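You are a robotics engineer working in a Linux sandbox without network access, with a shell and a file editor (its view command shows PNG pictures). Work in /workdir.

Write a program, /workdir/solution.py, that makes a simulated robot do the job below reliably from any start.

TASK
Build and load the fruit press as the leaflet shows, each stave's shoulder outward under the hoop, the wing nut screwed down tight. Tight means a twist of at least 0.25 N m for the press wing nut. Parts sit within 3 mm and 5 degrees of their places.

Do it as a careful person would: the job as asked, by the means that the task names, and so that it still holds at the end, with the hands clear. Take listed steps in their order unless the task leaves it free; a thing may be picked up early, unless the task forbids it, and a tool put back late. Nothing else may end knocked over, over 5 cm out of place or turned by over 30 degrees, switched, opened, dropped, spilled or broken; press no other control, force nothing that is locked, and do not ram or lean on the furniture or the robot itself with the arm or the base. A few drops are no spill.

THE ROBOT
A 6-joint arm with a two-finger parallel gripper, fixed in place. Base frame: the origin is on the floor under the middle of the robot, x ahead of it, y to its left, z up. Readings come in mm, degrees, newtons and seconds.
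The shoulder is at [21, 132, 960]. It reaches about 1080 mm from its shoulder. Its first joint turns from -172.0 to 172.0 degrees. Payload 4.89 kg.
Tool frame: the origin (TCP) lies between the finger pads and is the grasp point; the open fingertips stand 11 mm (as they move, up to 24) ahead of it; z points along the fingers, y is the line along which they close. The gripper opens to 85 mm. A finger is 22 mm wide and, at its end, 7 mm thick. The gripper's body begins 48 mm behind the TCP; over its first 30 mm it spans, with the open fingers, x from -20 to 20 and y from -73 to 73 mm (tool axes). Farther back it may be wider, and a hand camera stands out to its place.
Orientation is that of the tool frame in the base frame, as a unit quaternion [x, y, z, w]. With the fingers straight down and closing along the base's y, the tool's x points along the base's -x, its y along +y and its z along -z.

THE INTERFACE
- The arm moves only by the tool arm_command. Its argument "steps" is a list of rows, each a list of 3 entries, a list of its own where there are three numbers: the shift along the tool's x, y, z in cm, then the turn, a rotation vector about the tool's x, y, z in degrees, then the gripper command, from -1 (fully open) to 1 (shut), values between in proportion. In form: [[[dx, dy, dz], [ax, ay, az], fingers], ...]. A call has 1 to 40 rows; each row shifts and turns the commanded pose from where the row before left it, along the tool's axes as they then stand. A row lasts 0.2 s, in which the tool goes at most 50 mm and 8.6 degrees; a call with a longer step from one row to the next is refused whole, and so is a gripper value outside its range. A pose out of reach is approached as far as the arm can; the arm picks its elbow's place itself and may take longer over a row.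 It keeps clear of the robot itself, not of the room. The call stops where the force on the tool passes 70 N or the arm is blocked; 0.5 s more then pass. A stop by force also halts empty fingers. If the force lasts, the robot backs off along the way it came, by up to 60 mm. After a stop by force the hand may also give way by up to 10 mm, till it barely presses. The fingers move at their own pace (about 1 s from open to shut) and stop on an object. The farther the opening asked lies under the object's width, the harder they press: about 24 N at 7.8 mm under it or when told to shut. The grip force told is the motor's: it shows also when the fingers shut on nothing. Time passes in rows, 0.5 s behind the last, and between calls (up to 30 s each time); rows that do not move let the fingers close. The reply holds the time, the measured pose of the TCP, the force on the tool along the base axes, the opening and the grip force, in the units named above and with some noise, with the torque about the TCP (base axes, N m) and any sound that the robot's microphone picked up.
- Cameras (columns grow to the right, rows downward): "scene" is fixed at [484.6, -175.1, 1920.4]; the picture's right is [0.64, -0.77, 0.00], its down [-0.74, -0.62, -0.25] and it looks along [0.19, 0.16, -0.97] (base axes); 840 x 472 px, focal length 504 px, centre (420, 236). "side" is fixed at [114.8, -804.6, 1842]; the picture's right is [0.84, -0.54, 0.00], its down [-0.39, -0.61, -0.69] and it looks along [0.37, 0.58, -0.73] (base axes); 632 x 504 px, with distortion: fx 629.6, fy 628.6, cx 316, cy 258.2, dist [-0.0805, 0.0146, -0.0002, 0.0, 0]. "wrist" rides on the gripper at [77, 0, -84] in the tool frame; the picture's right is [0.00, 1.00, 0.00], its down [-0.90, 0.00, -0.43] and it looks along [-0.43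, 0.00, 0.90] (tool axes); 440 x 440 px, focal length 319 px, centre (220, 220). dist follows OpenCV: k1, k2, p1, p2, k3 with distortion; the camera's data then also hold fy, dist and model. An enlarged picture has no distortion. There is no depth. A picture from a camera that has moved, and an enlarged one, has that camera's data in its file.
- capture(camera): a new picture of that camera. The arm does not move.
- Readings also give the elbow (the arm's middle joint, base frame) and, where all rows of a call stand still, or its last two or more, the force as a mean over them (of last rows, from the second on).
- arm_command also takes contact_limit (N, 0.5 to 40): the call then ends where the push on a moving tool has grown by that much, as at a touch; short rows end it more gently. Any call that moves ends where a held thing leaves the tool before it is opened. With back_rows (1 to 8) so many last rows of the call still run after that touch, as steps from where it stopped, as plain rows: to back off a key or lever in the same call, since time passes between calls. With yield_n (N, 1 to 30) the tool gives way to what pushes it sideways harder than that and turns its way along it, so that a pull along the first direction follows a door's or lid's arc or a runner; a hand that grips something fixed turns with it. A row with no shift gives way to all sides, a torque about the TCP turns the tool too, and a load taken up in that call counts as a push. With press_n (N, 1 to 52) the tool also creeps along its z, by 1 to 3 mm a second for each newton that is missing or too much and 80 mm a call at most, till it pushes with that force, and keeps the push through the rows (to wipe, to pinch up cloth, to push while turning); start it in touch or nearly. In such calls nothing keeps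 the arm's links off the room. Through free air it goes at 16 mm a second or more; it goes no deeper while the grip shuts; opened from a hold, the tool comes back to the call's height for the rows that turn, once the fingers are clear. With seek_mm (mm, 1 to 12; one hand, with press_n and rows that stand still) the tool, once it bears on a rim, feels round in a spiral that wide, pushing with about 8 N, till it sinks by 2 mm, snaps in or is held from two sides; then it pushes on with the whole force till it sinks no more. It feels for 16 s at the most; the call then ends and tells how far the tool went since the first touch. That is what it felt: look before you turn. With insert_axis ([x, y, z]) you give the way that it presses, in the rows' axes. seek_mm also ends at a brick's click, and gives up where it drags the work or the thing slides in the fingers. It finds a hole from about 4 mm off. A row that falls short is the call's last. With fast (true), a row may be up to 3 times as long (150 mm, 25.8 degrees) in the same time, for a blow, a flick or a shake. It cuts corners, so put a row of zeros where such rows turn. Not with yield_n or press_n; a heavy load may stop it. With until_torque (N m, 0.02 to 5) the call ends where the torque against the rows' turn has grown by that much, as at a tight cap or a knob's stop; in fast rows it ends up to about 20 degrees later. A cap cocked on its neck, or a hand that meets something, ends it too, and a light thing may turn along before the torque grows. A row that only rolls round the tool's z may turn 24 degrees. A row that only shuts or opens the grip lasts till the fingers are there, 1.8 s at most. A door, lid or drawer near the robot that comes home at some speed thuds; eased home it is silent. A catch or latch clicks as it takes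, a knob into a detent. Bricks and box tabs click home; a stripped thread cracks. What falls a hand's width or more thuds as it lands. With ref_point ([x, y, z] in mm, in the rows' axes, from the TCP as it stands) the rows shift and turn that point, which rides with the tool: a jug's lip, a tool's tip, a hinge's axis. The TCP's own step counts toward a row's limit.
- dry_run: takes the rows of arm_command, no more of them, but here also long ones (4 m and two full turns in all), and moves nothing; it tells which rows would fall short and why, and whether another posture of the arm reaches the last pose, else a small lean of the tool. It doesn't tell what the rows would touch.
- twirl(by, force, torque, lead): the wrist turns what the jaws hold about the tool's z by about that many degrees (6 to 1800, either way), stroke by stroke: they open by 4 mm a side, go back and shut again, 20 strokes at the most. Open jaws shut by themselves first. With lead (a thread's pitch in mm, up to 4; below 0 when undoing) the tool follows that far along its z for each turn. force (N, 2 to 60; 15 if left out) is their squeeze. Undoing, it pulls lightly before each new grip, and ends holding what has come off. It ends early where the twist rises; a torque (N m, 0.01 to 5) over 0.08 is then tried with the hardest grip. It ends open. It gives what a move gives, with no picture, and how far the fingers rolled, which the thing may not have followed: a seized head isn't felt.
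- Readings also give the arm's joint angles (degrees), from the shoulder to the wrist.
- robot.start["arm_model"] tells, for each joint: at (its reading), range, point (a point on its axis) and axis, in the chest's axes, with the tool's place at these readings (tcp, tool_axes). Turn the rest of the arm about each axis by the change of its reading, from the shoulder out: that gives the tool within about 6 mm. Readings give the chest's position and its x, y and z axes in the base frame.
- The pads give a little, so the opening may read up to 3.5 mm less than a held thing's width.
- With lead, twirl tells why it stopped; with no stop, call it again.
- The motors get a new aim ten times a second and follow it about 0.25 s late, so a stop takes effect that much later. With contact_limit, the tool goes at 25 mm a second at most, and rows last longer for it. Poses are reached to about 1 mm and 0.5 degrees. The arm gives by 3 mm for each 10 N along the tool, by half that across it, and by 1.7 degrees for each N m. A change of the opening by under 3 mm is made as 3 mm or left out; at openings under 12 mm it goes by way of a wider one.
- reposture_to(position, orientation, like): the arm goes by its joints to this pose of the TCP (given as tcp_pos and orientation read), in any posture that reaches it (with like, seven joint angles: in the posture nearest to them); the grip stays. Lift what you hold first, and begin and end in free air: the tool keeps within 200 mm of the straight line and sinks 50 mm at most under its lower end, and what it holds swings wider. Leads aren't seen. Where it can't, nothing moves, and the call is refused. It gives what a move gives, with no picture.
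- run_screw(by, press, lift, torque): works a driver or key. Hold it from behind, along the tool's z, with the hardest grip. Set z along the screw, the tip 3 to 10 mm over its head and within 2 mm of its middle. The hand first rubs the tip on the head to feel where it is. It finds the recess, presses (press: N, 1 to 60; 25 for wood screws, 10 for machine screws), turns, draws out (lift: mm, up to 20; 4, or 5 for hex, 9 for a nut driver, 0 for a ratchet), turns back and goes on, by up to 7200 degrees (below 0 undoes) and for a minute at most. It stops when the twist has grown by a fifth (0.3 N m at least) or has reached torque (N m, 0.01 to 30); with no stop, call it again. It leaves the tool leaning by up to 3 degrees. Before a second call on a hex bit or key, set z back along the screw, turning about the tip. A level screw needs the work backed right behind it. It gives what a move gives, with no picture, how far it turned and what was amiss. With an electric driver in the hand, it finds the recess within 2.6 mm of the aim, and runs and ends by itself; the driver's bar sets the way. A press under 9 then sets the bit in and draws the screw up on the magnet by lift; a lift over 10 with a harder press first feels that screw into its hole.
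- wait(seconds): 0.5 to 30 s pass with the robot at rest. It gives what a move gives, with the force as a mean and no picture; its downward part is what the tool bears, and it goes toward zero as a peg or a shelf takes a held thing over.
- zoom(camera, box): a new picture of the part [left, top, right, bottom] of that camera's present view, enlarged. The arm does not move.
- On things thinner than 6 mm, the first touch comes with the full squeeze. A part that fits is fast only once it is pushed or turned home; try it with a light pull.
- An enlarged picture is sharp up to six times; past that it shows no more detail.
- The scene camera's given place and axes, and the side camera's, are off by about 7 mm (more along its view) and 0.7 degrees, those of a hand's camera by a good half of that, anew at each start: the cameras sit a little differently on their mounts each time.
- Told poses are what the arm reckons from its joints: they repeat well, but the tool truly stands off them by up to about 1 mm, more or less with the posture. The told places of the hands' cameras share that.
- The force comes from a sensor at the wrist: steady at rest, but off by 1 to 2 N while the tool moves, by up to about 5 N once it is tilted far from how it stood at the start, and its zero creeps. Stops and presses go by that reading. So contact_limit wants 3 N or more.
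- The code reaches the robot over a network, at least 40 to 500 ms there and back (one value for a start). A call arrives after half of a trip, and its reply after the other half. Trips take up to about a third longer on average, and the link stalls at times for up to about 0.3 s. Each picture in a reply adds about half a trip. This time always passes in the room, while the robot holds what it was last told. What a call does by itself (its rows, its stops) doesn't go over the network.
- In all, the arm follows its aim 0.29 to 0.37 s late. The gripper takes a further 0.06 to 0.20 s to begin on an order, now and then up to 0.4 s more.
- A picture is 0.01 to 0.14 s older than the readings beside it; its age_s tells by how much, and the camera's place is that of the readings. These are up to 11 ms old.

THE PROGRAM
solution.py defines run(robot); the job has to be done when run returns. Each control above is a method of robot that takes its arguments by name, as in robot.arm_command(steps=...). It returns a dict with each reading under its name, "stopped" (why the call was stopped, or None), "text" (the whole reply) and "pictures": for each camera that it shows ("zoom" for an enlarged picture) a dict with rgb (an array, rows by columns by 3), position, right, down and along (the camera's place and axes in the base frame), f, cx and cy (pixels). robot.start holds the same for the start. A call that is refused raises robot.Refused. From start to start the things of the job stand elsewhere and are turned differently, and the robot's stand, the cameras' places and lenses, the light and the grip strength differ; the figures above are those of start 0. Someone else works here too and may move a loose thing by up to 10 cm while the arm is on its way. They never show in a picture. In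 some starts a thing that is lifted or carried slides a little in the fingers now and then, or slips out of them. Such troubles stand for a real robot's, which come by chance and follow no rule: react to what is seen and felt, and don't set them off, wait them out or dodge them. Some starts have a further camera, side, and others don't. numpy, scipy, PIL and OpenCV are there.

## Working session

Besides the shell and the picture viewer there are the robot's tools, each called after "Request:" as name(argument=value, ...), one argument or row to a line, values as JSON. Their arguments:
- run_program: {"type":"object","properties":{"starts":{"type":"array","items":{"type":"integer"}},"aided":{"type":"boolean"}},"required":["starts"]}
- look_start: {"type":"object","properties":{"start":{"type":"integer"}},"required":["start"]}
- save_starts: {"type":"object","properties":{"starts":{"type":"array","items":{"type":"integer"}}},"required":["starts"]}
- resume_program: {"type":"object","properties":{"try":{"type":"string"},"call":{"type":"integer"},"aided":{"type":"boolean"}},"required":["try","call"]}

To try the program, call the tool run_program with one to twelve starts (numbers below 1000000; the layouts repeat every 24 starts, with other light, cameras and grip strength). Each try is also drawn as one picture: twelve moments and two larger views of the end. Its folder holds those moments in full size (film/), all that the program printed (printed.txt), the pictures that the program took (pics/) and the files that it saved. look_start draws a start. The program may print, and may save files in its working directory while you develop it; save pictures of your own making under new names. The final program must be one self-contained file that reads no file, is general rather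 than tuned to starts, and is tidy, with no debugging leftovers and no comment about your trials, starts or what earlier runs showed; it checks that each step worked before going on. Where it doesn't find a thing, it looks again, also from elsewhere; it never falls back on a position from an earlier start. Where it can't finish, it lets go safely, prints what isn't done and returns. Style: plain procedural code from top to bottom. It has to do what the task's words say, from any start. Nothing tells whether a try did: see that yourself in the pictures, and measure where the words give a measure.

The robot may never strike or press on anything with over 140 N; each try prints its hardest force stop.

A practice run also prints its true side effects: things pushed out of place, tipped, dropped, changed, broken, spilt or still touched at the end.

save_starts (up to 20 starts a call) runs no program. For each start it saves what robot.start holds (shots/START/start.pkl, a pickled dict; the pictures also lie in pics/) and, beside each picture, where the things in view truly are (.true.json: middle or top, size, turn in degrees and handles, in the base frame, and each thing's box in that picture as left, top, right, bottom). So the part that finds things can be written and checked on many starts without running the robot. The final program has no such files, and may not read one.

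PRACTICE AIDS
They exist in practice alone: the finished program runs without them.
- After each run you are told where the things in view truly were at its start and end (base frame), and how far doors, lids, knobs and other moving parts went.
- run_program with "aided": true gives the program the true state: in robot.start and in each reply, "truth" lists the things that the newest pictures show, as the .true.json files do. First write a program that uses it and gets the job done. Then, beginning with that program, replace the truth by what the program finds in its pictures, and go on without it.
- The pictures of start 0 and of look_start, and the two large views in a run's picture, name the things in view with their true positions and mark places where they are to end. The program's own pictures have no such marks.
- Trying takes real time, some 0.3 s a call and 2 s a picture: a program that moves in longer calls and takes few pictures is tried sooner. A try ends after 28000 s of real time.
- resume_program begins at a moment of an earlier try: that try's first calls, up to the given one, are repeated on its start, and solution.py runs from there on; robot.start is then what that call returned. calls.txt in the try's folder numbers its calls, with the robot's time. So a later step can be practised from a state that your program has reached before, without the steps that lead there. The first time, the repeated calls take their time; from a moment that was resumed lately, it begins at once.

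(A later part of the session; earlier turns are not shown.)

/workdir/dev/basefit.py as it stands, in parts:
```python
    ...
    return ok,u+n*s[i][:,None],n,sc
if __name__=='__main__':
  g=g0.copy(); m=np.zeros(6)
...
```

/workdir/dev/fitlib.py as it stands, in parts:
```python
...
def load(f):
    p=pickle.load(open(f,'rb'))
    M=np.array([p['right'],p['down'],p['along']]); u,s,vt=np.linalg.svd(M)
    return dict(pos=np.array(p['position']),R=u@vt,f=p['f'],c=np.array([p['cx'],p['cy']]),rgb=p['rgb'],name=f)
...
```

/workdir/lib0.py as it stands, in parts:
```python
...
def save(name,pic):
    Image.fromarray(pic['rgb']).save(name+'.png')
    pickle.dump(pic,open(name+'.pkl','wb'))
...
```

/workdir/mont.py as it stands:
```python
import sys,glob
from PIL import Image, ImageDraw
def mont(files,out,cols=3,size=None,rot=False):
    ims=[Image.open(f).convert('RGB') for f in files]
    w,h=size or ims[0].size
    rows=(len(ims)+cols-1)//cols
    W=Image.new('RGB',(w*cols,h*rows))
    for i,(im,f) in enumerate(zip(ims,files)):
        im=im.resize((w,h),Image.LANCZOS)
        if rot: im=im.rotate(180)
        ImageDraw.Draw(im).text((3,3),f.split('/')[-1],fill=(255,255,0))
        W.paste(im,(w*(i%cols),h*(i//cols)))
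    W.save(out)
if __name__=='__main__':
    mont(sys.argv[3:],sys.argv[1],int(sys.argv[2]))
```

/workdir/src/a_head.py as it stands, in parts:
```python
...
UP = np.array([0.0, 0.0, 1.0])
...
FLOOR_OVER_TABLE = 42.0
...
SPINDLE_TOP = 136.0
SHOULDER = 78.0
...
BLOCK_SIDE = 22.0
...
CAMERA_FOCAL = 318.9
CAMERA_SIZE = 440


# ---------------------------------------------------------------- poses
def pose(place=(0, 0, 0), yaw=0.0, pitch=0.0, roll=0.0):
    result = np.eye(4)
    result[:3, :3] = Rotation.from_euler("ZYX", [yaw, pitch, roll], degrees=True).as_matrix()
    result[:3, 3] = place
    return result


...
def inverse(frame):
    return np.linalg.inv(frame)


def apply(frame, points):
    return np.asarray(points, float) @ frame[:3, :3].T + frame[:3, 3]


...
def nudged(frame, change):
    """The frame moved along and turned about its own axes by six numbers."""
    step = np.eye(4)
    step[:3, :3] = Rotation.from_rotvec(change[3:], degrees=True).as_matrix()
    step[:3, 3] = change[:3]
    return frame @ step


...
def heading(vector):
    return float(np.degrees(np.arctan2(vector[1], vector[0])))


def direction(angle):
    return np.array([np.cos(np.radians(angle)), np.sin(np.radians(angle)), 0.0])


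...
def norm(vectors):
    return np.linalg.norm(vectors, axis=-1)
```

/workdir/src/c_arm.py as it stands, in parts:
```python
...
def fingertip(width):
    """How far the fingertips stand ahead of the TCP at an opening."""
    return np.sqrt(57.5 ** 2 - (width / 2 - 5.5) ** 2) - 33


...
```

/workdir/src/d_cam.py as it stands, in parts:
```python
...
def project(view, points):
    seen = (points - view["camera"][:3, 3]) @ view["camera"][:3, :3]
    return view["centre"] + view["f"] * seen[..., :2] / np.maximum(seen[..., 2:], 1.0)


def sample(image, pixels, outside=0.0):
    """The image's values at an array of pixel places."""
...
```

```bash
cd /workdir && mkdir -p data && for s in 24 26 27 28 29 30 31 32 33 34 35; do ln -sfn ../runs/010_start$s data/$s; done; ln -sfn ../runs/009_start25 data/25; ls data/25/ | head -40
cat > dev/vm.py <<'E'
import sys,pickle,glob,numpy as np,cv2
def vm(files,out='/workdir/m0.png',cols=6,size=300,rot=True,gain=1):
    ims=[]
    for f in files:
        if isinstance(f,str):
            v=pickle.load(open(f,'rb')); im=v['rgb']; name=f.split('/')[-1][:-4]
        else: im=f; name=''
        im=cv2.resize(np.clip(im*float(gain),0,255).astype(np.uint8),(size,size),interpolation=cv2.INTER_AREA if size<im.shape[0] else cv2.INTER_CUBIC)
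        if rot: im=np.ascontiguousarray(im[::-1,::-1])
        cv2.putText(im,name,(2,12),0,.45,(255,255,0)); ims.append(im)
    while len(ims)%cols: ims.append(ims[0]*0)
    cv2.imwrite(out,np.vstack([np.hstack(ims[i:i+cols]) for i in range(0,len(ims),cols)])[...,::-1])
if __name__=='__main__': vm(sys.argv[3:],cols=int(sys.argv[1]),size=int(sys.argv[2]),rot=False)
E
python dev/vm.py 6 300 data/25/v*.pkl
```

```text
calls.txt
film
film.png
log.txt
pics
printed.txt
solution.py
v0002.pkl
v0004.pkl
v0006.pkl
v0008.pkl
v0010.pkl
v0012.pkl
v0014.pkl
v0016.pkl
v0018.pkl
v0020.pkl
v0022.pkl
v0024.pkl
v0026.pkl
v0028.pkl
v0030.pkl
v0032.pkl
v0034.pkl
```

View /workdir/m0.png

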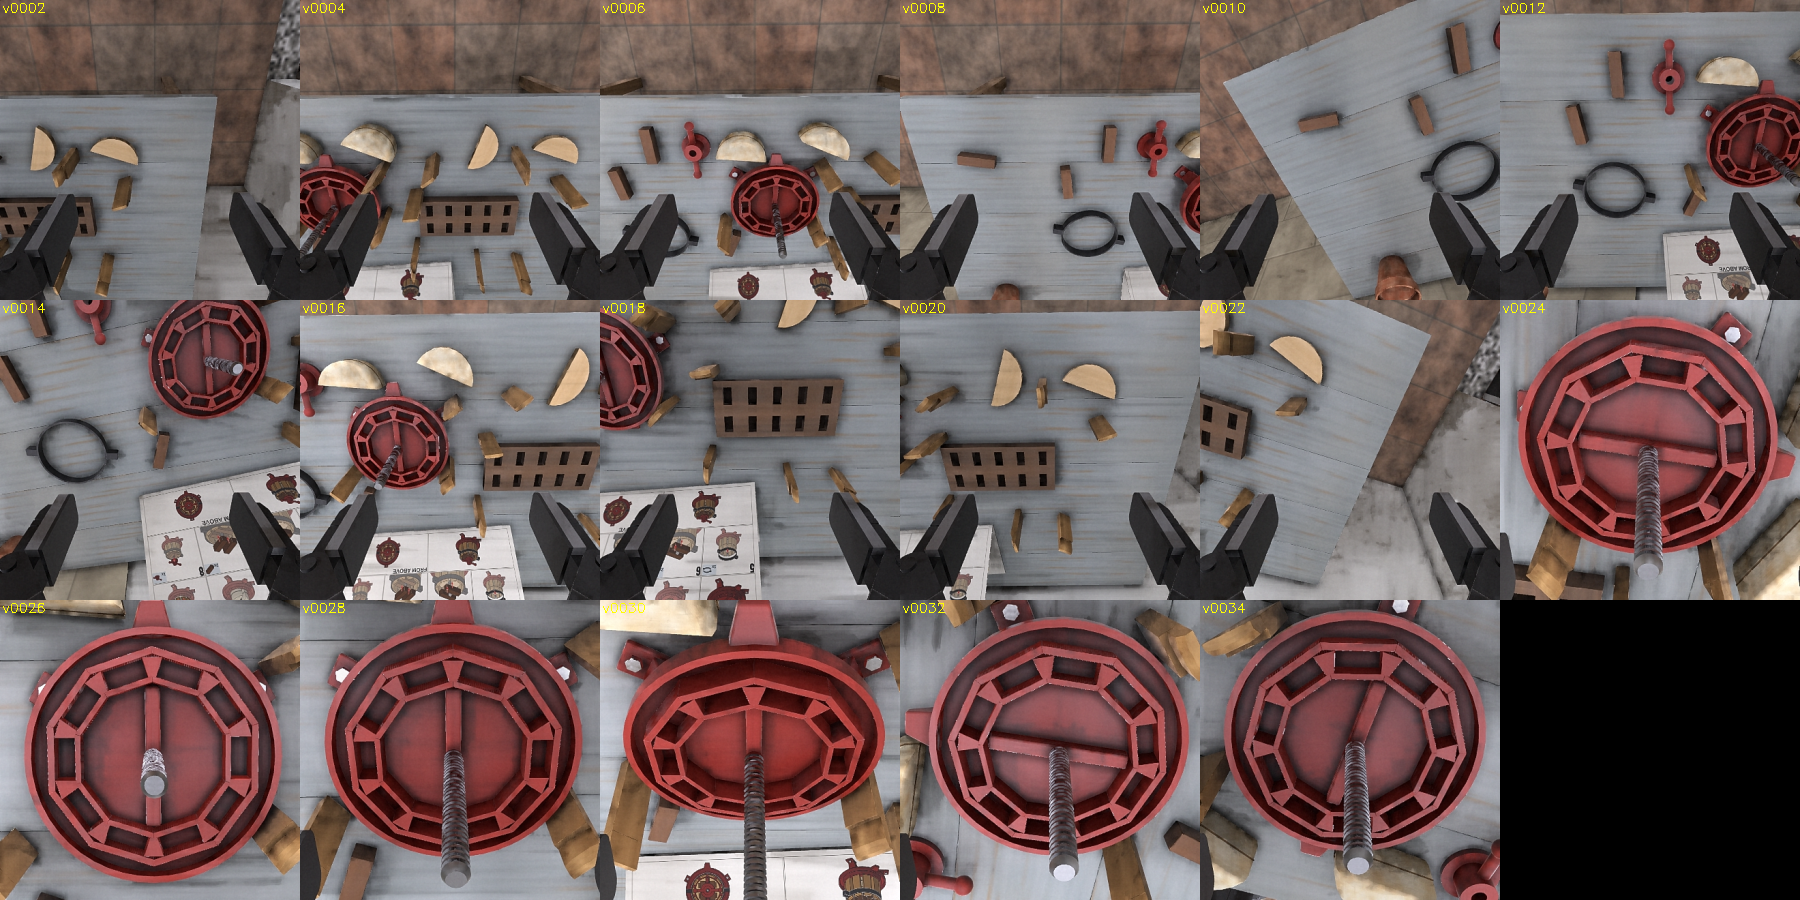

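```bash
cd /workdir && python dev/vm.py 4 440 data/*/v0016.pkl; cp m0.png m1.png;  python dev/vm.py 4 440 data/*/v0012.pkl
```

```text
(no output)
```

View /workdir/m1.png

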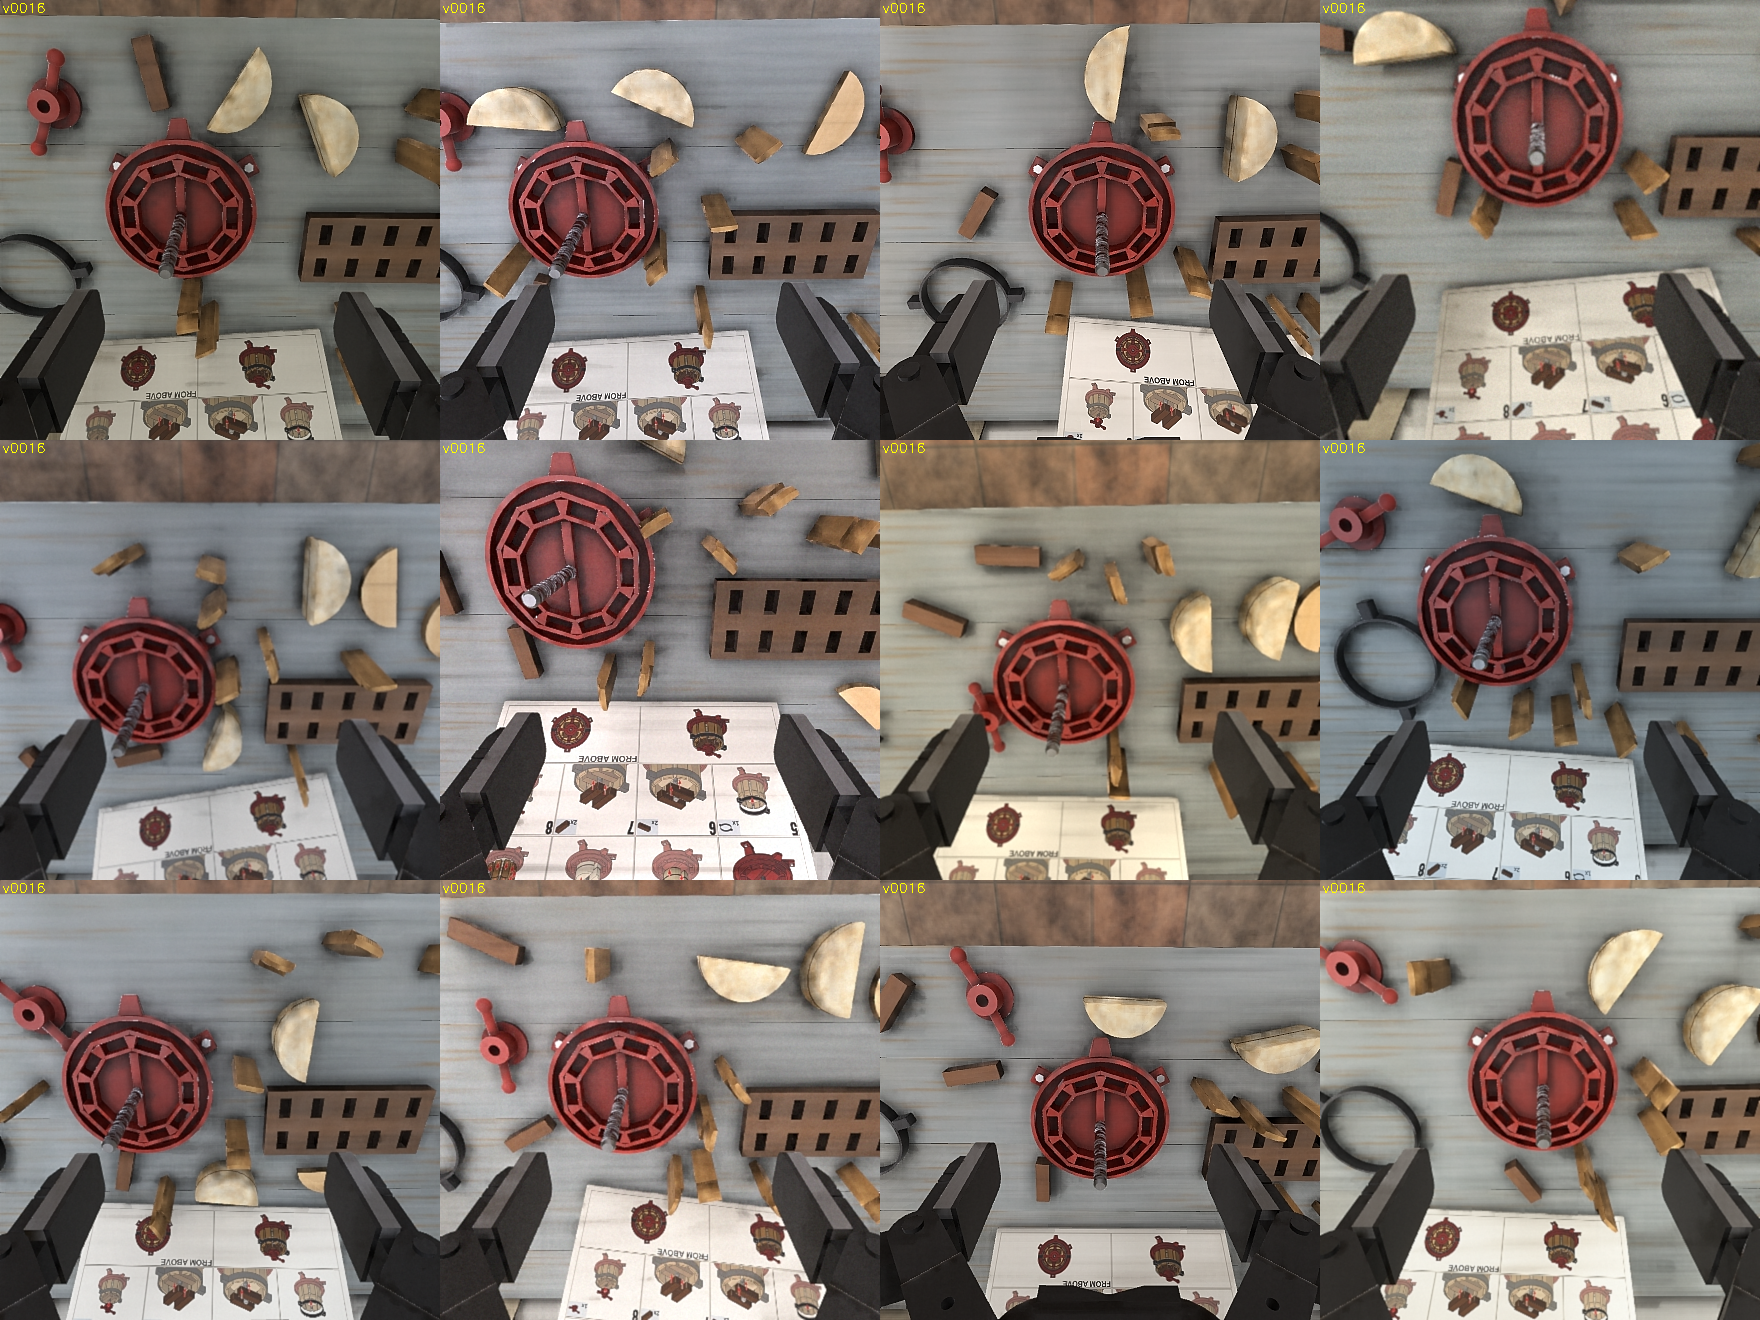

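View /workdir/m0.png

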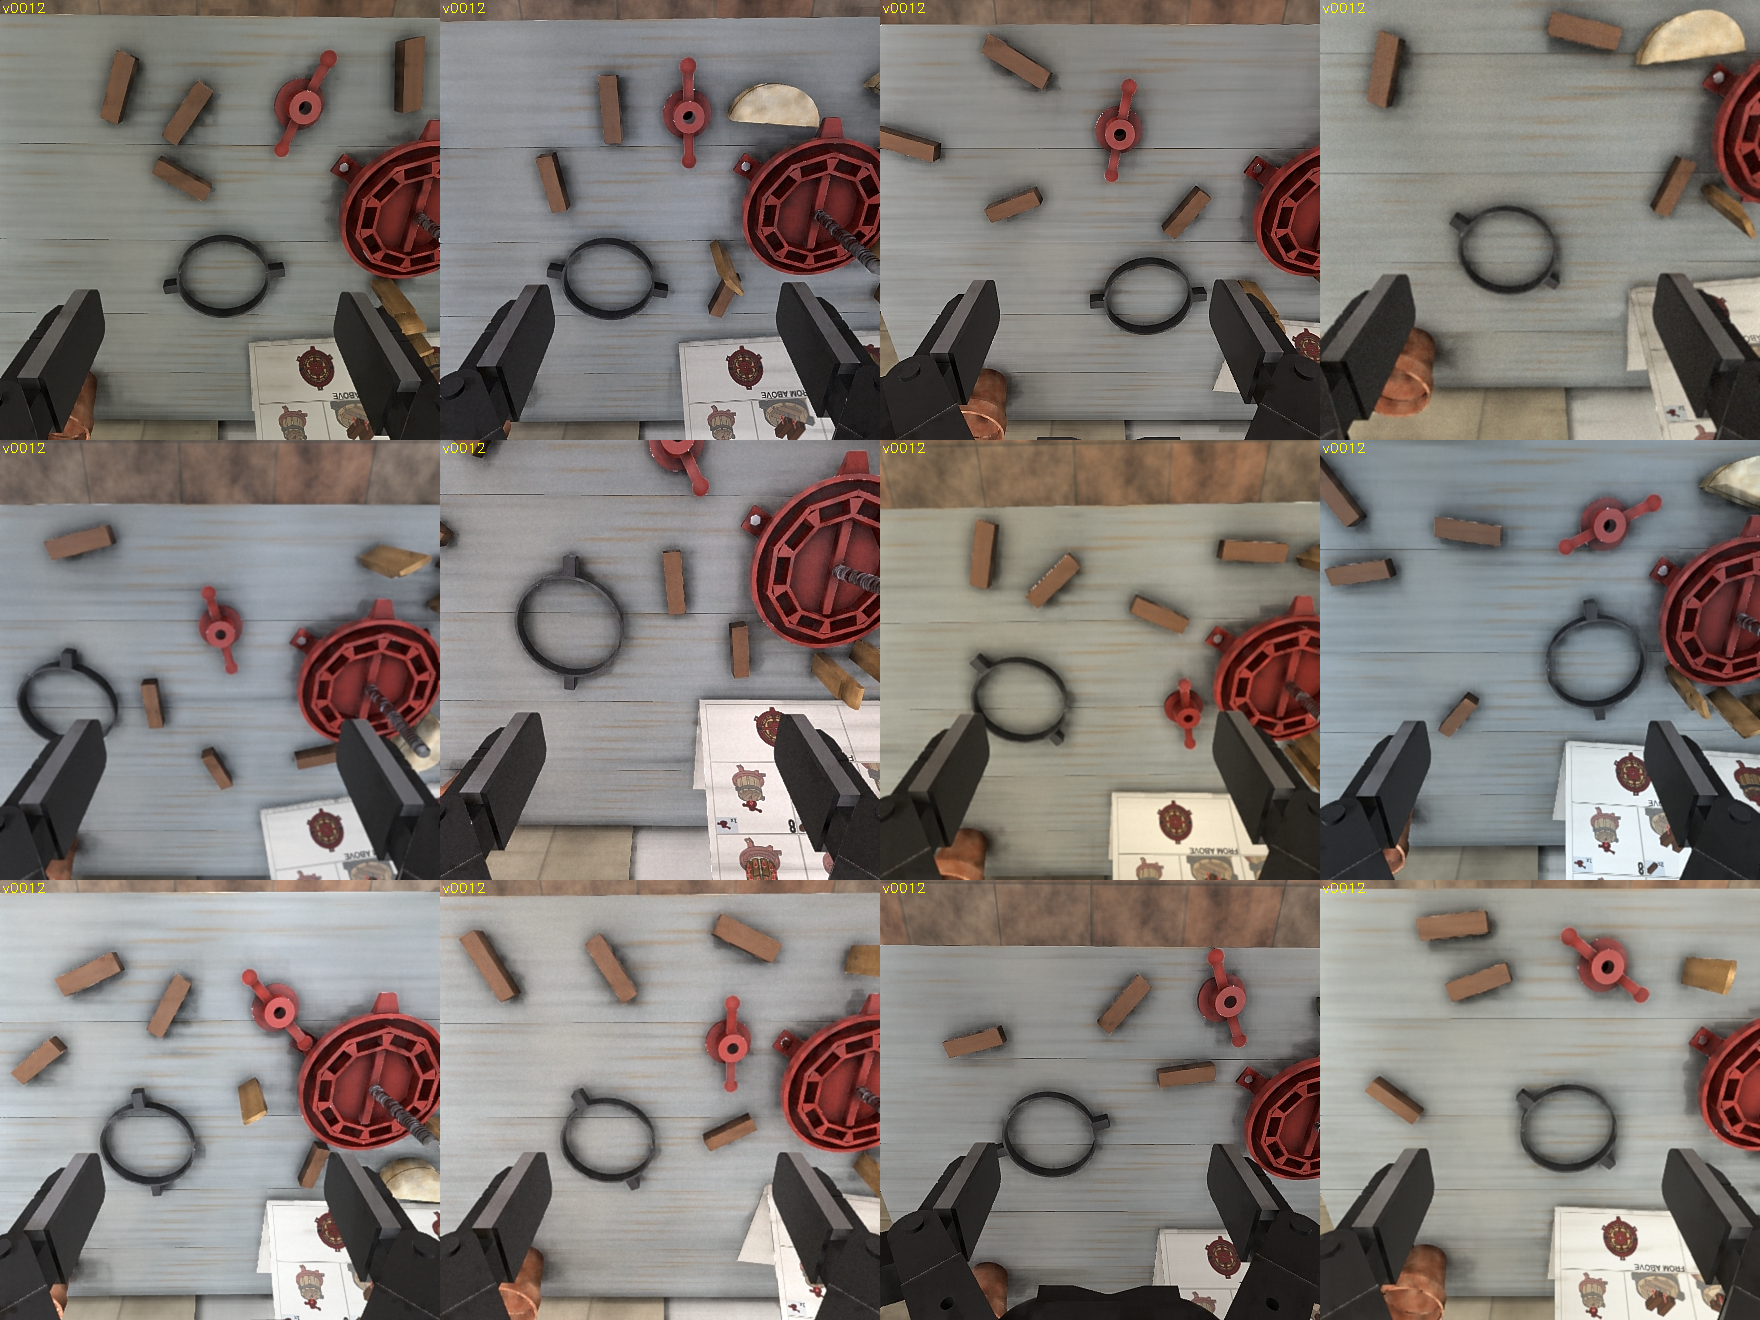

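```bash
cd /workdir && cat > dev/load.py <<'E'
import sys,glob,pickle,os,time
import numpy as np
np.set_printoptions(suppress=True,precision=2,linewidth=170)
sys.path.insert(0,'/workdir/dev')
from vm import vm
def source(names='abcdefghijk'):
    return ''.join(open(f).read() for f in sorted(glob.glob('/workdir/src/*.py')) if os.path.basename(f)[0] in names)
def views(d): return [dict(pickle.load(open(f,'rb')),name=f) for f in sorted(glob.glob(str(d)+'/v*.pkl'))]
E
cat > /tmp/t.py <<'E'
import sys; sys.path.insert(0,'/workdir/dev')
from load import *
exec(source())
for s in range(24,36):
    V=views('data/%d'%s); v=V[7]
    c=inverse(v['tool'])@v['told']
    print(s,round(v['f'],1),v['centre'],c[:3,3],c[:3,2].round(4), [round(w['f']) for w in V[11:]], V[12]['centre'], [np.median(w['rgb'][100:280].reshape(-1,3),0).astype(int).tolist() for w in (V[3],V[4],V[5],V[9])])
print(V[7]['truth'][0])
import json; print(json.load(open('data/25/pics/'+sorted(os.listdir('data/25/pics'))[0])))
E
python /tmp/t.py; ls data/25/pics | head; cat data/25/log.txt | head -5
```

```text
24 318.9 [219.5 219.5] [ 76.8    0.07 -83.2 ] [-0.43  0.    0.9 ] [600, 763, 585, 605, 600, 600] [221.9 219.5] [[139, 138, 128], [135, 136, 128], [127, 126, 118], [106, 106, 99]]
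25 318.9 [219.5 219.5] [ 76.6    0.03 -83.44] [-0.43  0.    0.9 ] [600, 763, 580, 600, 605, 605] [221.9 221.9] [[139, 139, 142], [135, 136, 140], [129, 125, 128], [118, 119, 121]]
26 318.9 [219.5 219.5] [ 76.87  -0.23 -83.15] [-0.43  0.    0.9 ] [600, 763, 585, 605, 600, 600] [221.9 221.9] [[142, 127, 121], [141, 136, 132], [137, 134, 131], [119, 112, 107]]
27 318.9 [219.5 219.5] [ 76.77   0.17 -82.95] [-0.43  0.    0.9 ] [600, 763, 580, 600, 600, 600] [221.9 217.1] [[156, 156, 147], [152, 149, 140], [146, 146, 138], [127, 121, 112]]
28 318.9 [219.5 219.5] [ 76.9    0.01 -83.2 ] [-0.43 -0.    0.9 ] [605, 763, 580, 600, 600, 600] [219.5 207.5] [[125, 123, 126], [150, 156, 161], [140, 141, 146], [129, 132, 134]]
29 318.9 [219.5 219.5] [ 77.27   0.2  -83.25] [-0.43  0.    0.9 ] [600, 763, 580, 605, 600, 600] [219.5 221.9] [[171, 168, 170], [164, 160, 161], [146, 139, 140], [133, 129, 128]]
30 318.9 [219.5 219.5] [ 76.87  -0.23 -83.35] [-0.43  0.    0.9 ] [605, 763, 585, 605, 605, 605] [219.5 219.5] [[130, 105, 82], [171, 163, 145], [150, 144, 128], [138, 131, 115]]
31 318.9 [219.5 219.5] [ 76.73  -0.49 -82.75] [-0.43  0.    0.9 ] [605, 763, 585, 605, 600, 605] [219.5 224.3] [[146, 157, 162], [129, 139, 143], [132, 139, 144], [100, 108, 112]]
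32 318.9 [219.5 219.5] [ 77.3    0.08 -84.  ] [-0.43 -0.    0.9 ] [600, 763, 585, 605, 605, 605] [221.9 221.9] [[184, 188, 190], [182, 186, 188], [167, 161, 163], [163, 167, 167]]
33 318.9 [219.5 219.5] [ 77.37   0.05 -82.55] [-0.43 -0.    0.9 ] [600, 763, 580, 600, 605, 600] [221.9 224.3] [[169, 164, 160], [172, 169, 166], [171, 166, 164], [140, 136, 133]]
34 318.9 [219.5 219.5] [ 76.97  -0.15 -83.65] [-0.43 -0.    0.9 ] [600, 763, 580, 600, 600, 605] [221.9 202.8] [[134, 109, 91], [140, 128, 124], [135, 133, 130], [135, 128, 123]]
35 318.9 [219.5 219.5] [ 77.3   0.  -82.8] [-0.43  0.    0.9 ] [605, 763, 585, 605, 605, 605] [221.9 224.3] [[185, 178, 168], [174, 175, 166], [167, 167, 159], [128, 120, 111]]
{'name': 'oak stave', 'centre': [822.0, 157.0, 792.0], 'size': [14.0, 30.0, 105.0], 'yaw': 35.0, 'tilt': 0, 'foot_top_z': [740.0, 845.0]}
{'position': [504.2, -26.5, 2005.0], 'right': [-0.3423, -0.9396, 0.0], 'down': [-0.9175, 0.3343, -0.2153], 'along': [0.2023, -0.0737, -0.9765], 'f': 648.4, 'cx': 420.0, 'cy': 236.0, 'age_s': 0.066}
000_scene.json
000_scene.png
000_side.json
000_side.png
000_wrist.json
000_wrist.png
002_wrist.json
002_wrist.png
005_wrist.json
005_wrist.png
#1 arm_ {'steps': 10} t2.8 p[529.7, 450.5, 1080.1] F[0.1, -0.5, -0.1] T[0.07, 0.01, 0.0] w85.2/0.1  
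#2 capt {'camera': 'wrist'} tNone pNone FNone TNone wNone/None  {'taken': ''}
#3 arm_ {'steps': 9} t5.5 p[530.4, 150.1, 1080.0] F[-0.2, 0.1, 0.5] T[-0.02, -0.02, -0.01] w85.2/0.0  
#4 capt {'camera': 'wrist'} tNone pNone FNone TNone wNone/None  {'taken': ''}
#5 arm_ {'steps': 9} t8.3 p[530.8, -150.5, 1079.9] F[0.1, 0.4, 0.1] T[-0.05, 0.03, -0.02] w85.2/0.0  
```

```bash
cd /workdir && ls runs/003_start0 | grep pkl | tr '\n' ' '; ls runs/005_start0 runs/006_start0 | tr '\n' ' '; python mont.py m0.png 5 $(ls runs/003_start0/{S,P,M,N,H}*.png | head -20); python - <<'E'
from PIL import Image
im=Image.open('/workdir/m0.png'); print(im.size); im.resize((im.size[0]*3//4,im.size[1]*3//4)).save('/workdir/m0.png')
E
```

```text
B0.pkl B0_0.pkl B0_1.pkl B0_2.pkl B0_3.pkl B0s.pkl B1.pkl B1s.pkl B2.pkl B2_0.pkl B2_1.pkl B2_2.pkl B2_3.pkl B2s.pkl B3.pkl B3s.pkl B4.pkl B4s.pkl H0.pkl H1.pkl H2.pkl L00.pkl L01.pkl L02.pkl L03.pkl L10.pkl L11.pkl L12.pkl L13.pkl L20.pkl L21.pkl L22.pkl L23.pkl L30.pkl L31.pkl L32.pkl L33.pkl M0.pkl M1.pkl M2.pkl N0.pkl N1.pkl N2.pkl P0.pkl P1.pkl P2.pkl S0.pkl S1.pkl S2.pkl runs/005_start0: LA.pkl LA.png LB.pkl LB.png LC.pkl LC.png calls.txt film film.png paa.pkl paa.png pab.pkl pab.png pac.pkl pac.png pad.pkl pad.png pae.pkl pae.png paf.pkl paf.png pas.pkl pas.png pba.pkl pba.png pbb.pkl pbb.png pbc.pkl pbc.png pbd.pkl pbd.png pbe.pkl pbe.png pbf.pkl pbf.png pbs.pkl pbs.png pics printed.txt solution.py  runs/006_start0: bba.pkl bba.png bbe.pkl bbe.png bbf.pkl bbf.png bca.pkl bca.png bce.pkl bce.png bcf.pkl bcf.png calls.txt film film.png pics printed.txt s0a.pkl s0a.png s0b.pkl s0b.png s0c.pkl s0c.png s1a.pkl s1a.png s1b.pkl s1b.png s1c.pkl s1c.png s2b.pkl s2b.png s2c.pkl s2c.png solution.py (2200, 1320)
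```

View /workdir/m0.png

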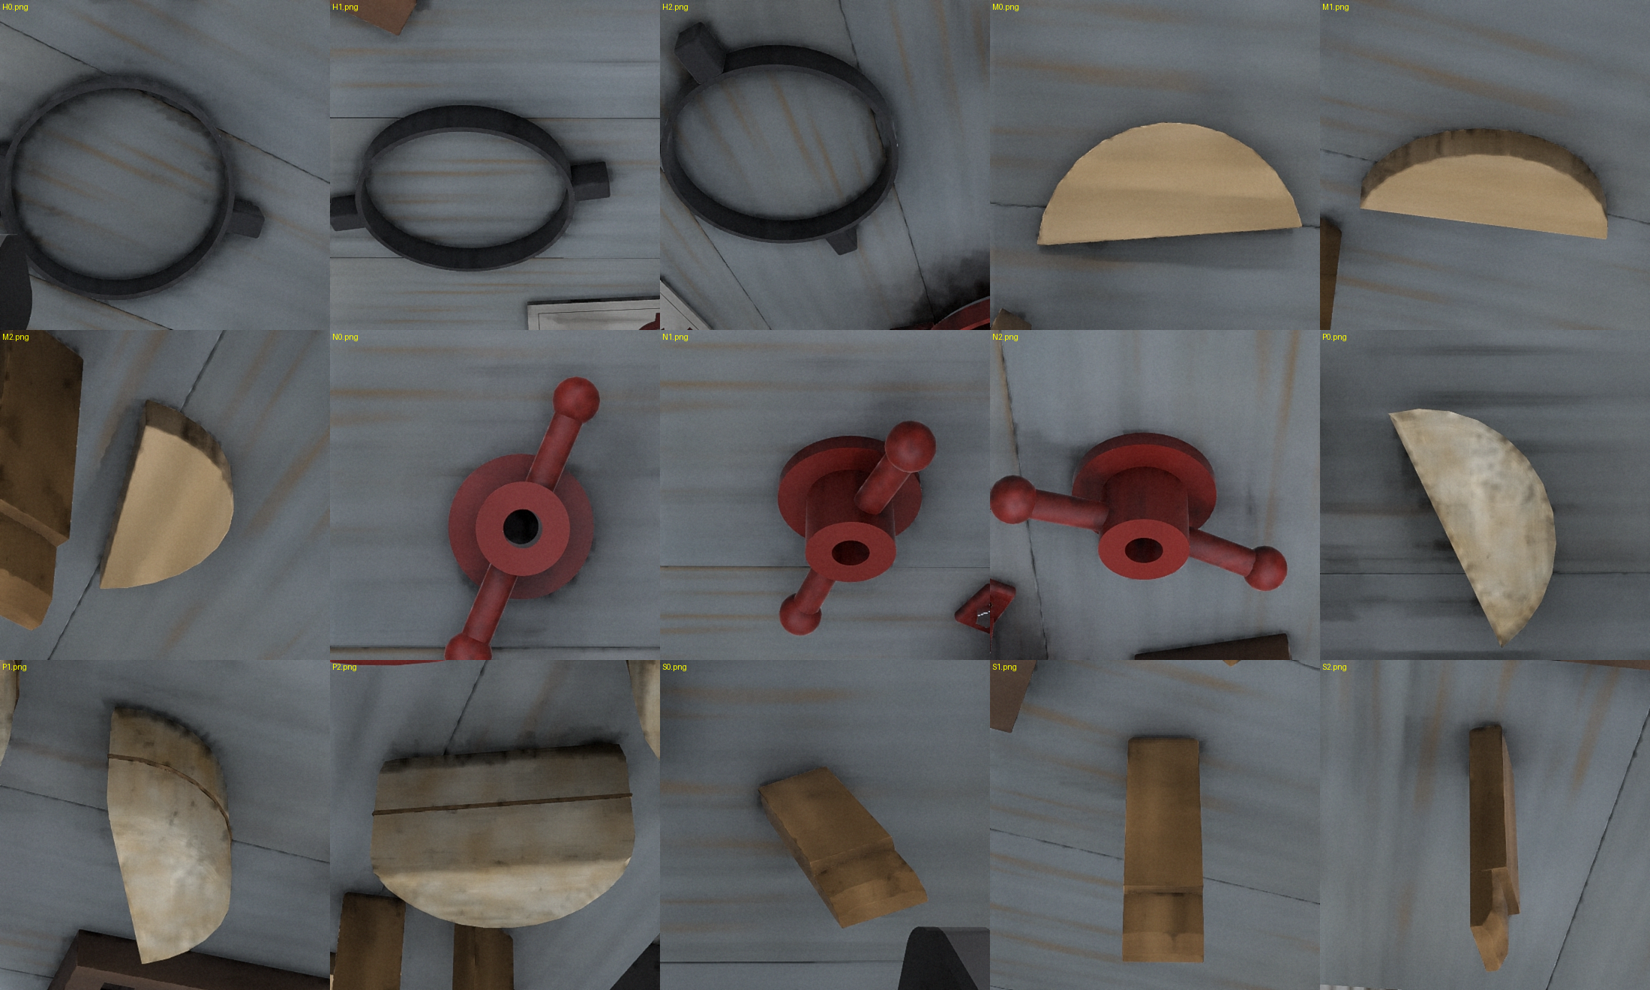

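```bash
cd /workdir && cat > src/b_shapes.py <<'E'


# ---------------------------------------------------------------- shapes

def prism(outline, *heights):
    return np.array([(x, y, z) for z in heights for x, y in outline], float)


def oblong(left, right, half):
    return [(x, y) for x in (left, right) for y in (-half, half)]


def arc(radius, first=0.0, last=360.0, count=25, middle=0.0):
    return [(middle + radius * direction(angle)[0], radius * direction(angle)[1])
            for angle in np.linspace(first, last, count)]


def half_moon(radius, gap, *heights):
    """A disc's part beyond a chord, with its origin midway between chord and rim."""
    angle = np.degrees(np.arccos(gap / radius))
    return prism(arc(radius, -angle, angle, 13, -(radius + gap) / 2), *heights)


def ball(radius, middle):
    return np.vstack([prism(arc(radius * direction(angle)[0], count=13), radius * direction(angle)[1])
                      for angle in range(-75, 76, 30)]) + middle


def surface_points(pieces, spacing):
    points = []
    for piece in pieces:
        for a, b, c in piece[ConvexHull(piece).simplices]:
            count = int(np.ceil(max(norm([b - a, c - b, a - c])) / spacing))
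            i, j = np.triu_indices(count + 1)
            points.append(a + np.outer(i, b - a) / count + np.outer(count - j, c - a) / count)
    points = np.vstack(pieces + points)
    return points[np.unique(np.round(points / (0.7 * spacing)), axis=0, return_index=True)[1]]


def shape(colour, count, pieces, spacing=4.0):
    """A kind of thing: convex pieces that stand on z = 0."""
    corners = np.vstack(pieces)
    middle = (corners.min(0) + corners.max(0)) / 2
    return {"colour": colour, "count": count, "pieces": pieces, "corners": corners, "middle": middle,
            "radius": norm(corners - middle).max(), "surface": surface_points(pieces, spacing)}


TONGUE = oblong(-7, 1.3, 15) + [(2.6, -7.5), (3, 0), (2.6, 7.5)]
SHAPES = {
    "base": shape("red", 1, [prism(arc(94, count=49), 0, 52), prism(arc(80.5, count=11), 52, 58),
                             prism(oblong(-118, -90, 12), 30, 44)], 5.0),
    "spindle": shape("steel", 1, [prism(arc(7, count=13), 0, SPINDLE_TOP)], 3.0),
    "leaflet": shape("white", 1, [np.vstack([prism(oblong(0, 200, 190), 0), prism(oblong(150, 151, 190), 200)])], 8.0),
    "rack": shape("brown", 1, [prism(oblong(-50, 50, 107), 0, 24)], 5.0),
    "pulp bundle": shape("pale", 2, [half_moon(50, 9, 0, 61)]),
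    "board": shape("pale", 2, [half_moon(53, 9, 0, 13)]),
    "stave": shape("oak", 10, [np.vstack([prism(oblong(-5.5, 5.5, 13.5), 0), prism(oblong(-7, 7, 15), 2, SHOULDER)]),
                               np.vstack([prism(TONGUE, SHOULDER, 95), prism(oblong(-4, -2, 14), 103)])]),
    "hoop": shape("dark", 1, [prism(arc(68.5, angle, angle + 15, 2) + arc(71.5, angle, angle + 15, 2), 0, 18)
                              for angle in range(0, 360, 15)]
                  + [prism(oblong(71 * side, 94 * side, 7), 0, 18) for side in (-1, 1)]),
    "block": shape("brown", 4, [prism(oblong(-39, 39, 11), 0, BLOCK_SIDE)]),
    "wing nut": shape("red", 1, [prism(arc(30), 0, 6), prism(arc(18), 6, 34),
                                 prism(arc(6, count=13), -54, 54)[:, ::-1] + 26 * UP,
                                 ball(9, (-54, 0, 26)), ball(9, (54, 0, 26))]),
}


def base_edges():
    """Points on the edges of the base's bright top faces, each with the way that leads off its face."""
    edges = [(89.5 * way + 52 * UP, -way) for way in map(direction, range(0, 360, 4))]
    for angle in range(18, 360, 36):
        out, along = direction(angle), direction(angle + 90)
        for apothem, side, spread in ((76.6, 1, 1.5), (71.3, -1, 1), (56.7, 1, 1), (52.4, -1, 1)):
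            edges += [(apothem * out + spread * step * along + 58 * UP, side * out) for step in range(-12, 13, 4)]
        edges += [(step * out + 15.25 * side * along + 58 * UP, -side * along)
                  for step in range(60, 70, 3) for side in (-1, 1)]
    edges += [(np.array([step * end, 5.5 * side, 50]), np.array([0, side, 0]))
              for step in range(15, 46, 3) for end in (-1, 1) for side in (-1, 1)]
    edges += [(5 * way + (FLOOR_OVER_TABLE + SPINDLE_TOP) * UP, way) for way in map(direction, range(0, 360, 10))]
    return np.array(edges).transpose(1, 0, 2)


def hand_boxes(width):
    """The gripper and its camera at an opening, as the low and high corners of boxes in the tool frame."""
    tip, half = fingertip(width), width / 2
    finger = [((-11, half, tip - 38), (11, half + 7, tip)),
              ((-11, half + 7, tip - 38), (11, half + 14, tip - 12)),
              ((-14, half, -48), (14, min(half + 32, 74), tip - 35)),
              ((-19.5, 0, -48), (19.5, half + 16, tip - 39))]
    other = [((x, -far, z), (wide, -near, deep)) for (x, near, z), (wide, far, deep) in finger]
    body = [((-20, -62 - width / 7, -84), (20, 62 + width / 7, -48)), ((-39, -39, -200), (39, 39, -80)),
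            ((-58, -18, -115), (-37, 18, -77)), ((37, -14, -115), (102, 14, -76))]
    return np.array(finger + other + body, float)
E
cat > src/e_fit.py <<'E'


# ---------------------------------------------------------------- fitting shapes to pictures

def middle_of(thing):
    return apply(thing["pose"], SHAPES[thing["kind"]]["middle"])


def points_of(thing):
    return apply(thing["pose"], SHAPES[thing["kind"]]["surface"])


def scale_at(view, place):
    """Pixels for each mm at a place."""
    return view["f"] / max(30.0, (place - view["camera"][:3, 3]) @ view["camera"][:3, 2])


def hull_mask(view, pieces):
    mask = np.zeros(view["rgb"].shape[:2], np.uint8)
    for piece in pieces:
        hull = cv2.convexHull(project(view, piece).clip(-9000, 9000).astype(np.float32))
        cv2.fillConvexPoly(mask, np.round(hull * 16).astype(np.int32), 1, shift=4)
    return mask


def outline(thing, view):
    """Points along a thing's silhouette, and the outward direction in the picture at each."""
    pieces = [apply(thing["pose"], piece) for piece in SHAPES[thing["kind"]]["pieces"]]
    points, normals = [], []
    for piece in pieces:
        pixels = project(view, piece)
        order = cv2.convexHull(pixels.astype(np.float32), returnPoints=False)[:, 0]
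        sides = pixels[np.roll(order, -1)] - pixels[order]
        ends = np.cumsum(norm(sides))
        marks = np.arange(2.0, ends[-1], max(4.0, ends[-1] / 150))
        index = np.searchsorted(ends, marks)
        share = ((ends[index] - marks) / norm(sides[index]))[:, None]
        points.append(share * piece[order][index] + (1 - share) * piece[np.roll(order, -1)][index])
        normals.append(sides[index][:, ::-1] * (1, -1) / norm(sides[index])[:, None])
    points, normals = np.vstack(points), np.vstack(normals)
    outer = sample(hull_mask(view, pieces).astype(np.float32), project(view, points) + 2.5 * normals) < 0.2
    return points[outer], normals[outer]


def silhouette_edges(thing, view):
    points, normals = outline(thing, view)
    return points, normals, view["colours"][SHAPES[thing["kind"]]["colour"]]


def top_edges(thing, view):
    """The base's top faces, which are told from what lies round them by their brightness."""
    points, ways = apply(thing["pose"], BASE_EDGES[0]), BASE_EDGES[1] @ thing["pose"][:3, :3].T
    pixels = project(view, points)
    normals = (project(view, points + np.cross(UP, ways)) - pixels)[:, ::-1] * (-1, 1)
    normals *= np.sign(np.sum((project(view, points + ways) - pixels) * normals, axis=1))[:, None]
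    return points, normals / norm(normals)[:, None], view["brightness"]


def find_edges(view, points, normals, image, reach, step):
    """Where the image falls most along each normal, and by how much."""
    offsets = np.arange(-reach - step, reach + step + 0.1, 0.5)
    lines = project(view, points)[:, None] + normals[:, None] * offsets[:, None]
    profile = np.cumsum(sample(image, lines), axis=1)
    span = int(2 * step)
    falls = (2 * profile[:, span:-span] - profile[:, :-2 * span] - profile[:, 2 * span:]) / span
    offsets = offsets[span:-span] + 0.25
    best = np.argmax(falls * (1 - 0.3 * (offsets / reach) ** 2), axis=1)
    found = project(view, points) + normals * offsets[best][:, None]
    clear = np.minimum(*(sample(view["clear"], found + side * step * normals) for side in (-1, 1))) > 0.9
    return found, np.where(clear & (best > 0) & (best < len(offsets) - 1), falls[np.arange(len(best)), best], 0)


def fit(thing, views, spread, reaches, edges=silhouette_edges, mount=None, axes=None):
    """Moves a thing's pose till its edges lie on those in the pictures.

    spread tells how far it may move along and about the axes; reaches, how far off edges are
    sought in each round. With mount, the camera's error is fitted too, and returned.
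    """
    about = np.eye(4) if axes is None else axes.copy()
    about[:3, 3] = thing["pose"][:3, 3]
    start = inverse(about) @ thing["pose"]
    spread = np.r_[spread, MOUNT_SPREAD if mount is not None else []]
    change = np.r_[np.zeros(6), mount if mount is not None else []]
    for reach in reaches:
        found = []
        for view in views:
            points, normals, image = edges(thing, view)
            scale = scale_at(view, middle_of(thing))
            pixels, falls = find_edges(view, points, normals, image, max(1.5, reach * scale), max(1.5, scale))
            keep = falls > 0.15
            found.append((view, points[keep], normals[keep] / scale, pixels[keep], np.minimum(falls[keep], 0.5)))
        weight = np.concatenate([entry[-1] for entry in found])
        back = inverse(thing["pose"])

        def gaps(values):
            shift = nudged(about, values[:6]) @ start @ back
            for view in views if mount is not None else []:
                view["camera"] = nudged(view["told"], values[6:])
            return np.concatenate([np.sum((project(view, apply(shift, points)) - pixels) * normals, axis=1)
                                   for view, points, normals, pixels, _ in found])

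        slopes = np.array([gaps(change + 0.01 * unit) for unit in np.eye(len(change))])
        now = gaps(change)
        slopes, step = (slopes - now) / 0.01, np.zeros(len(change))
        for _ in range(5):
            trust = weight / (1 + ((now + step @ slopes) / (0.25 * reach + 0.15)) ** 2) / (0.2 * reach) ** 2
            step = -np.linalg.solve((slopes * trust) @ slopes.T + np.diag(spread ** -2.0),
                                    (slopes * trust) @ now + change / spread ** 2)
        change += step
        gaps(change)
        thing["pose"] = nudged(about, change[:6]) @ start
    return change[6:]
E
python - <<'E'
s=open('/workdir/src/b_shapes.py').read()
s=s.replace("    return np.array(edges).transpose(1, 0, 2)\n","    return np.array(edges).transpose(1, 0, 2)\n\n\nBASE_EDGES = base_edges()\n")
open('/workdir/src/b_shapes.py','w').write(s)
s=open('/workdir/src/a_head.py').read()
s=s.replace("CAMERA_SIZE = 440\n","CAMERA_SIZE = 440\nMOUNT_SPREAD = (4.0, 4.0, 7.0, 0.5, 0.5, 0.5)\n")
open('/workdir/src/a_head.py','w').write(s)
E
cat > dev/cal0.py <<'E'
from load import *
exec(source())
out={}
def prep(v):
    im=cv2.GaussianBlur(v['rgb'].astype(np.float32),(0,0),.7)+4
    a=np.log(im[...,0]/im[...,1]); b=np.log(im[...,2]/im[...,1])
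    v['colours']={'red':np.clip((a+1.2*b-.2)*5,0,1).astype(np.float32)}
    v['brightness']=np.log(im[...,0]+.7*im[...,1]).astype(np.float32)
    v['clear']=np.ones((440,440),np.float32)
for s in range(24,36):
    V=views('../data/%d'%s); t0=time.time()
    for v in V: prep(v)
    B=V[11:]
    c=[float(x) for x in open('../data/%d/printed.txt'%s).read().split('[')[2].split(']')[0].split()]
    th={'kind':'base','pose':pose((c[0],c[1],740))}
    m=fit(th,B,(20,20,10,.01,.01,.01),(15,10,6,4,3),mount=np.zeros(6)); p1=th['pose'][:3,3].copy(); m1=m.copy()
    m=fit(th,B,(20,20,10,.01,.01,5),(3,2,2,1.5,1,1,.7,.7),top_edges,mount=m)
    print(s,p1,m1,'|',th['pose'][:3,3],round(heading(th['pose'][:3,0]),2),m,round(time.time()-t0,1))
    out[s]=(m,th['pose'])
pickle.dump(out,open('cal.pkl','wb'))
E
cd dev && python cal0.py
```

```text
24 [759.22 -49.47 740.79] [-0.7  -3.17  5.71  0.11  0.11 -0.46] | [759.23 -49.56 740.2 ] 0.15 [-0.7  -5.07  3.81 -0.18  0.11 -0.61] 0.3
25 [759.92 -99.68 741.1 ] [-1.5  -2.3   2.92  0.04 -0.11  0.72] | [759.96 -99.74 740.3 ] -0.11 [-1.41 -3.47  0.14 -0.13 -0.12  0.65] 0.3
26 [760.23   0.41 741.04] [-0.89  0.11 -5.4   0.62 -0.11  0.08] | [760.21   0.5  740.08] -0.15 [-1.27 -2.13 -7.42  0.31 -0.05  0.18] 0.4
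27 [660.39  -0.04 740.43] [ 1.75  1.52 10.64 -0.29  0.26  0.24] | [660.2    0.06 740.01] -0.08 [ 1.8   1.37  7.73 -0.3   0.26  0.24] 0.4
28 [ 810.43 -100.82  741.97] [-0.19 -0.21  6.68 -0.2  -0.14 -0.07] | [ 810.44 -100.89  740.81] 0.15 [-0.47 -1.7   4.15 -0.39 -0.09 -0.21] 0.3
29 [ 660.13 -101.08  741.4 ] [ 0.58  2.63  5.5   0.15 -0.17 -0.04] | [ 659.91 -101.02  740.32] -0.17 [ 0.23  1.31  3.12 -0.02 -0.1  -0.21] 0.4
30 [809.83 -49.42 740.53] [ 0.03  1.32  2.85  0.16 -0.22  0.49] | [809.96 -49.56 740.28] 0.17 [ 0.09  0.82  0.5   0.09 -0.23  0.53] 0.4
31 [710.12 -51.17 740.49] [-1.82 -3.19 -2.21  0.11  0.73 -0.28] | [709.73 -51.05 740.07] 0.52 [-1.96 -3.09 -5.37  0.15  0.76 -0.48] 0.3
32 [760.44 -99.2  742.09] [ 2.48  2.13  0.42 -0.13  0.18  0.2 ] | [760.53 -99.13 740.98] -0.2 [ 2.14 -0.24 -1.69 -0.46  0.24  0.37] 0.3
33 [759.72 -49.65 740.78] [ 0.19  1.68  1.43 -0.01 -0.33 -0.04] | [759.69 -49.82 739.97] -0.06 [ 0.2   0.56 -1.09 -0.17 -0.35  0.04] 0.4
34 [810.09  -0.54 740.87] [-1.41  4.53 -6.66  0.17  0.11 -0.24] | [810.07  -0.51 740.15] -0.29 [-1.85  3.14 -9.   -0.02  0.18 -0.12] 0.4
35 [758.77  -0.87 739.65] [-3.4   3.88  5.19  0.05  0.09 -0.01] | [758.69  -0.94 738.7 ] 0.05 [-3.46  2.13  3.36 -0.2   0.1  -0.13] 0.3
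```

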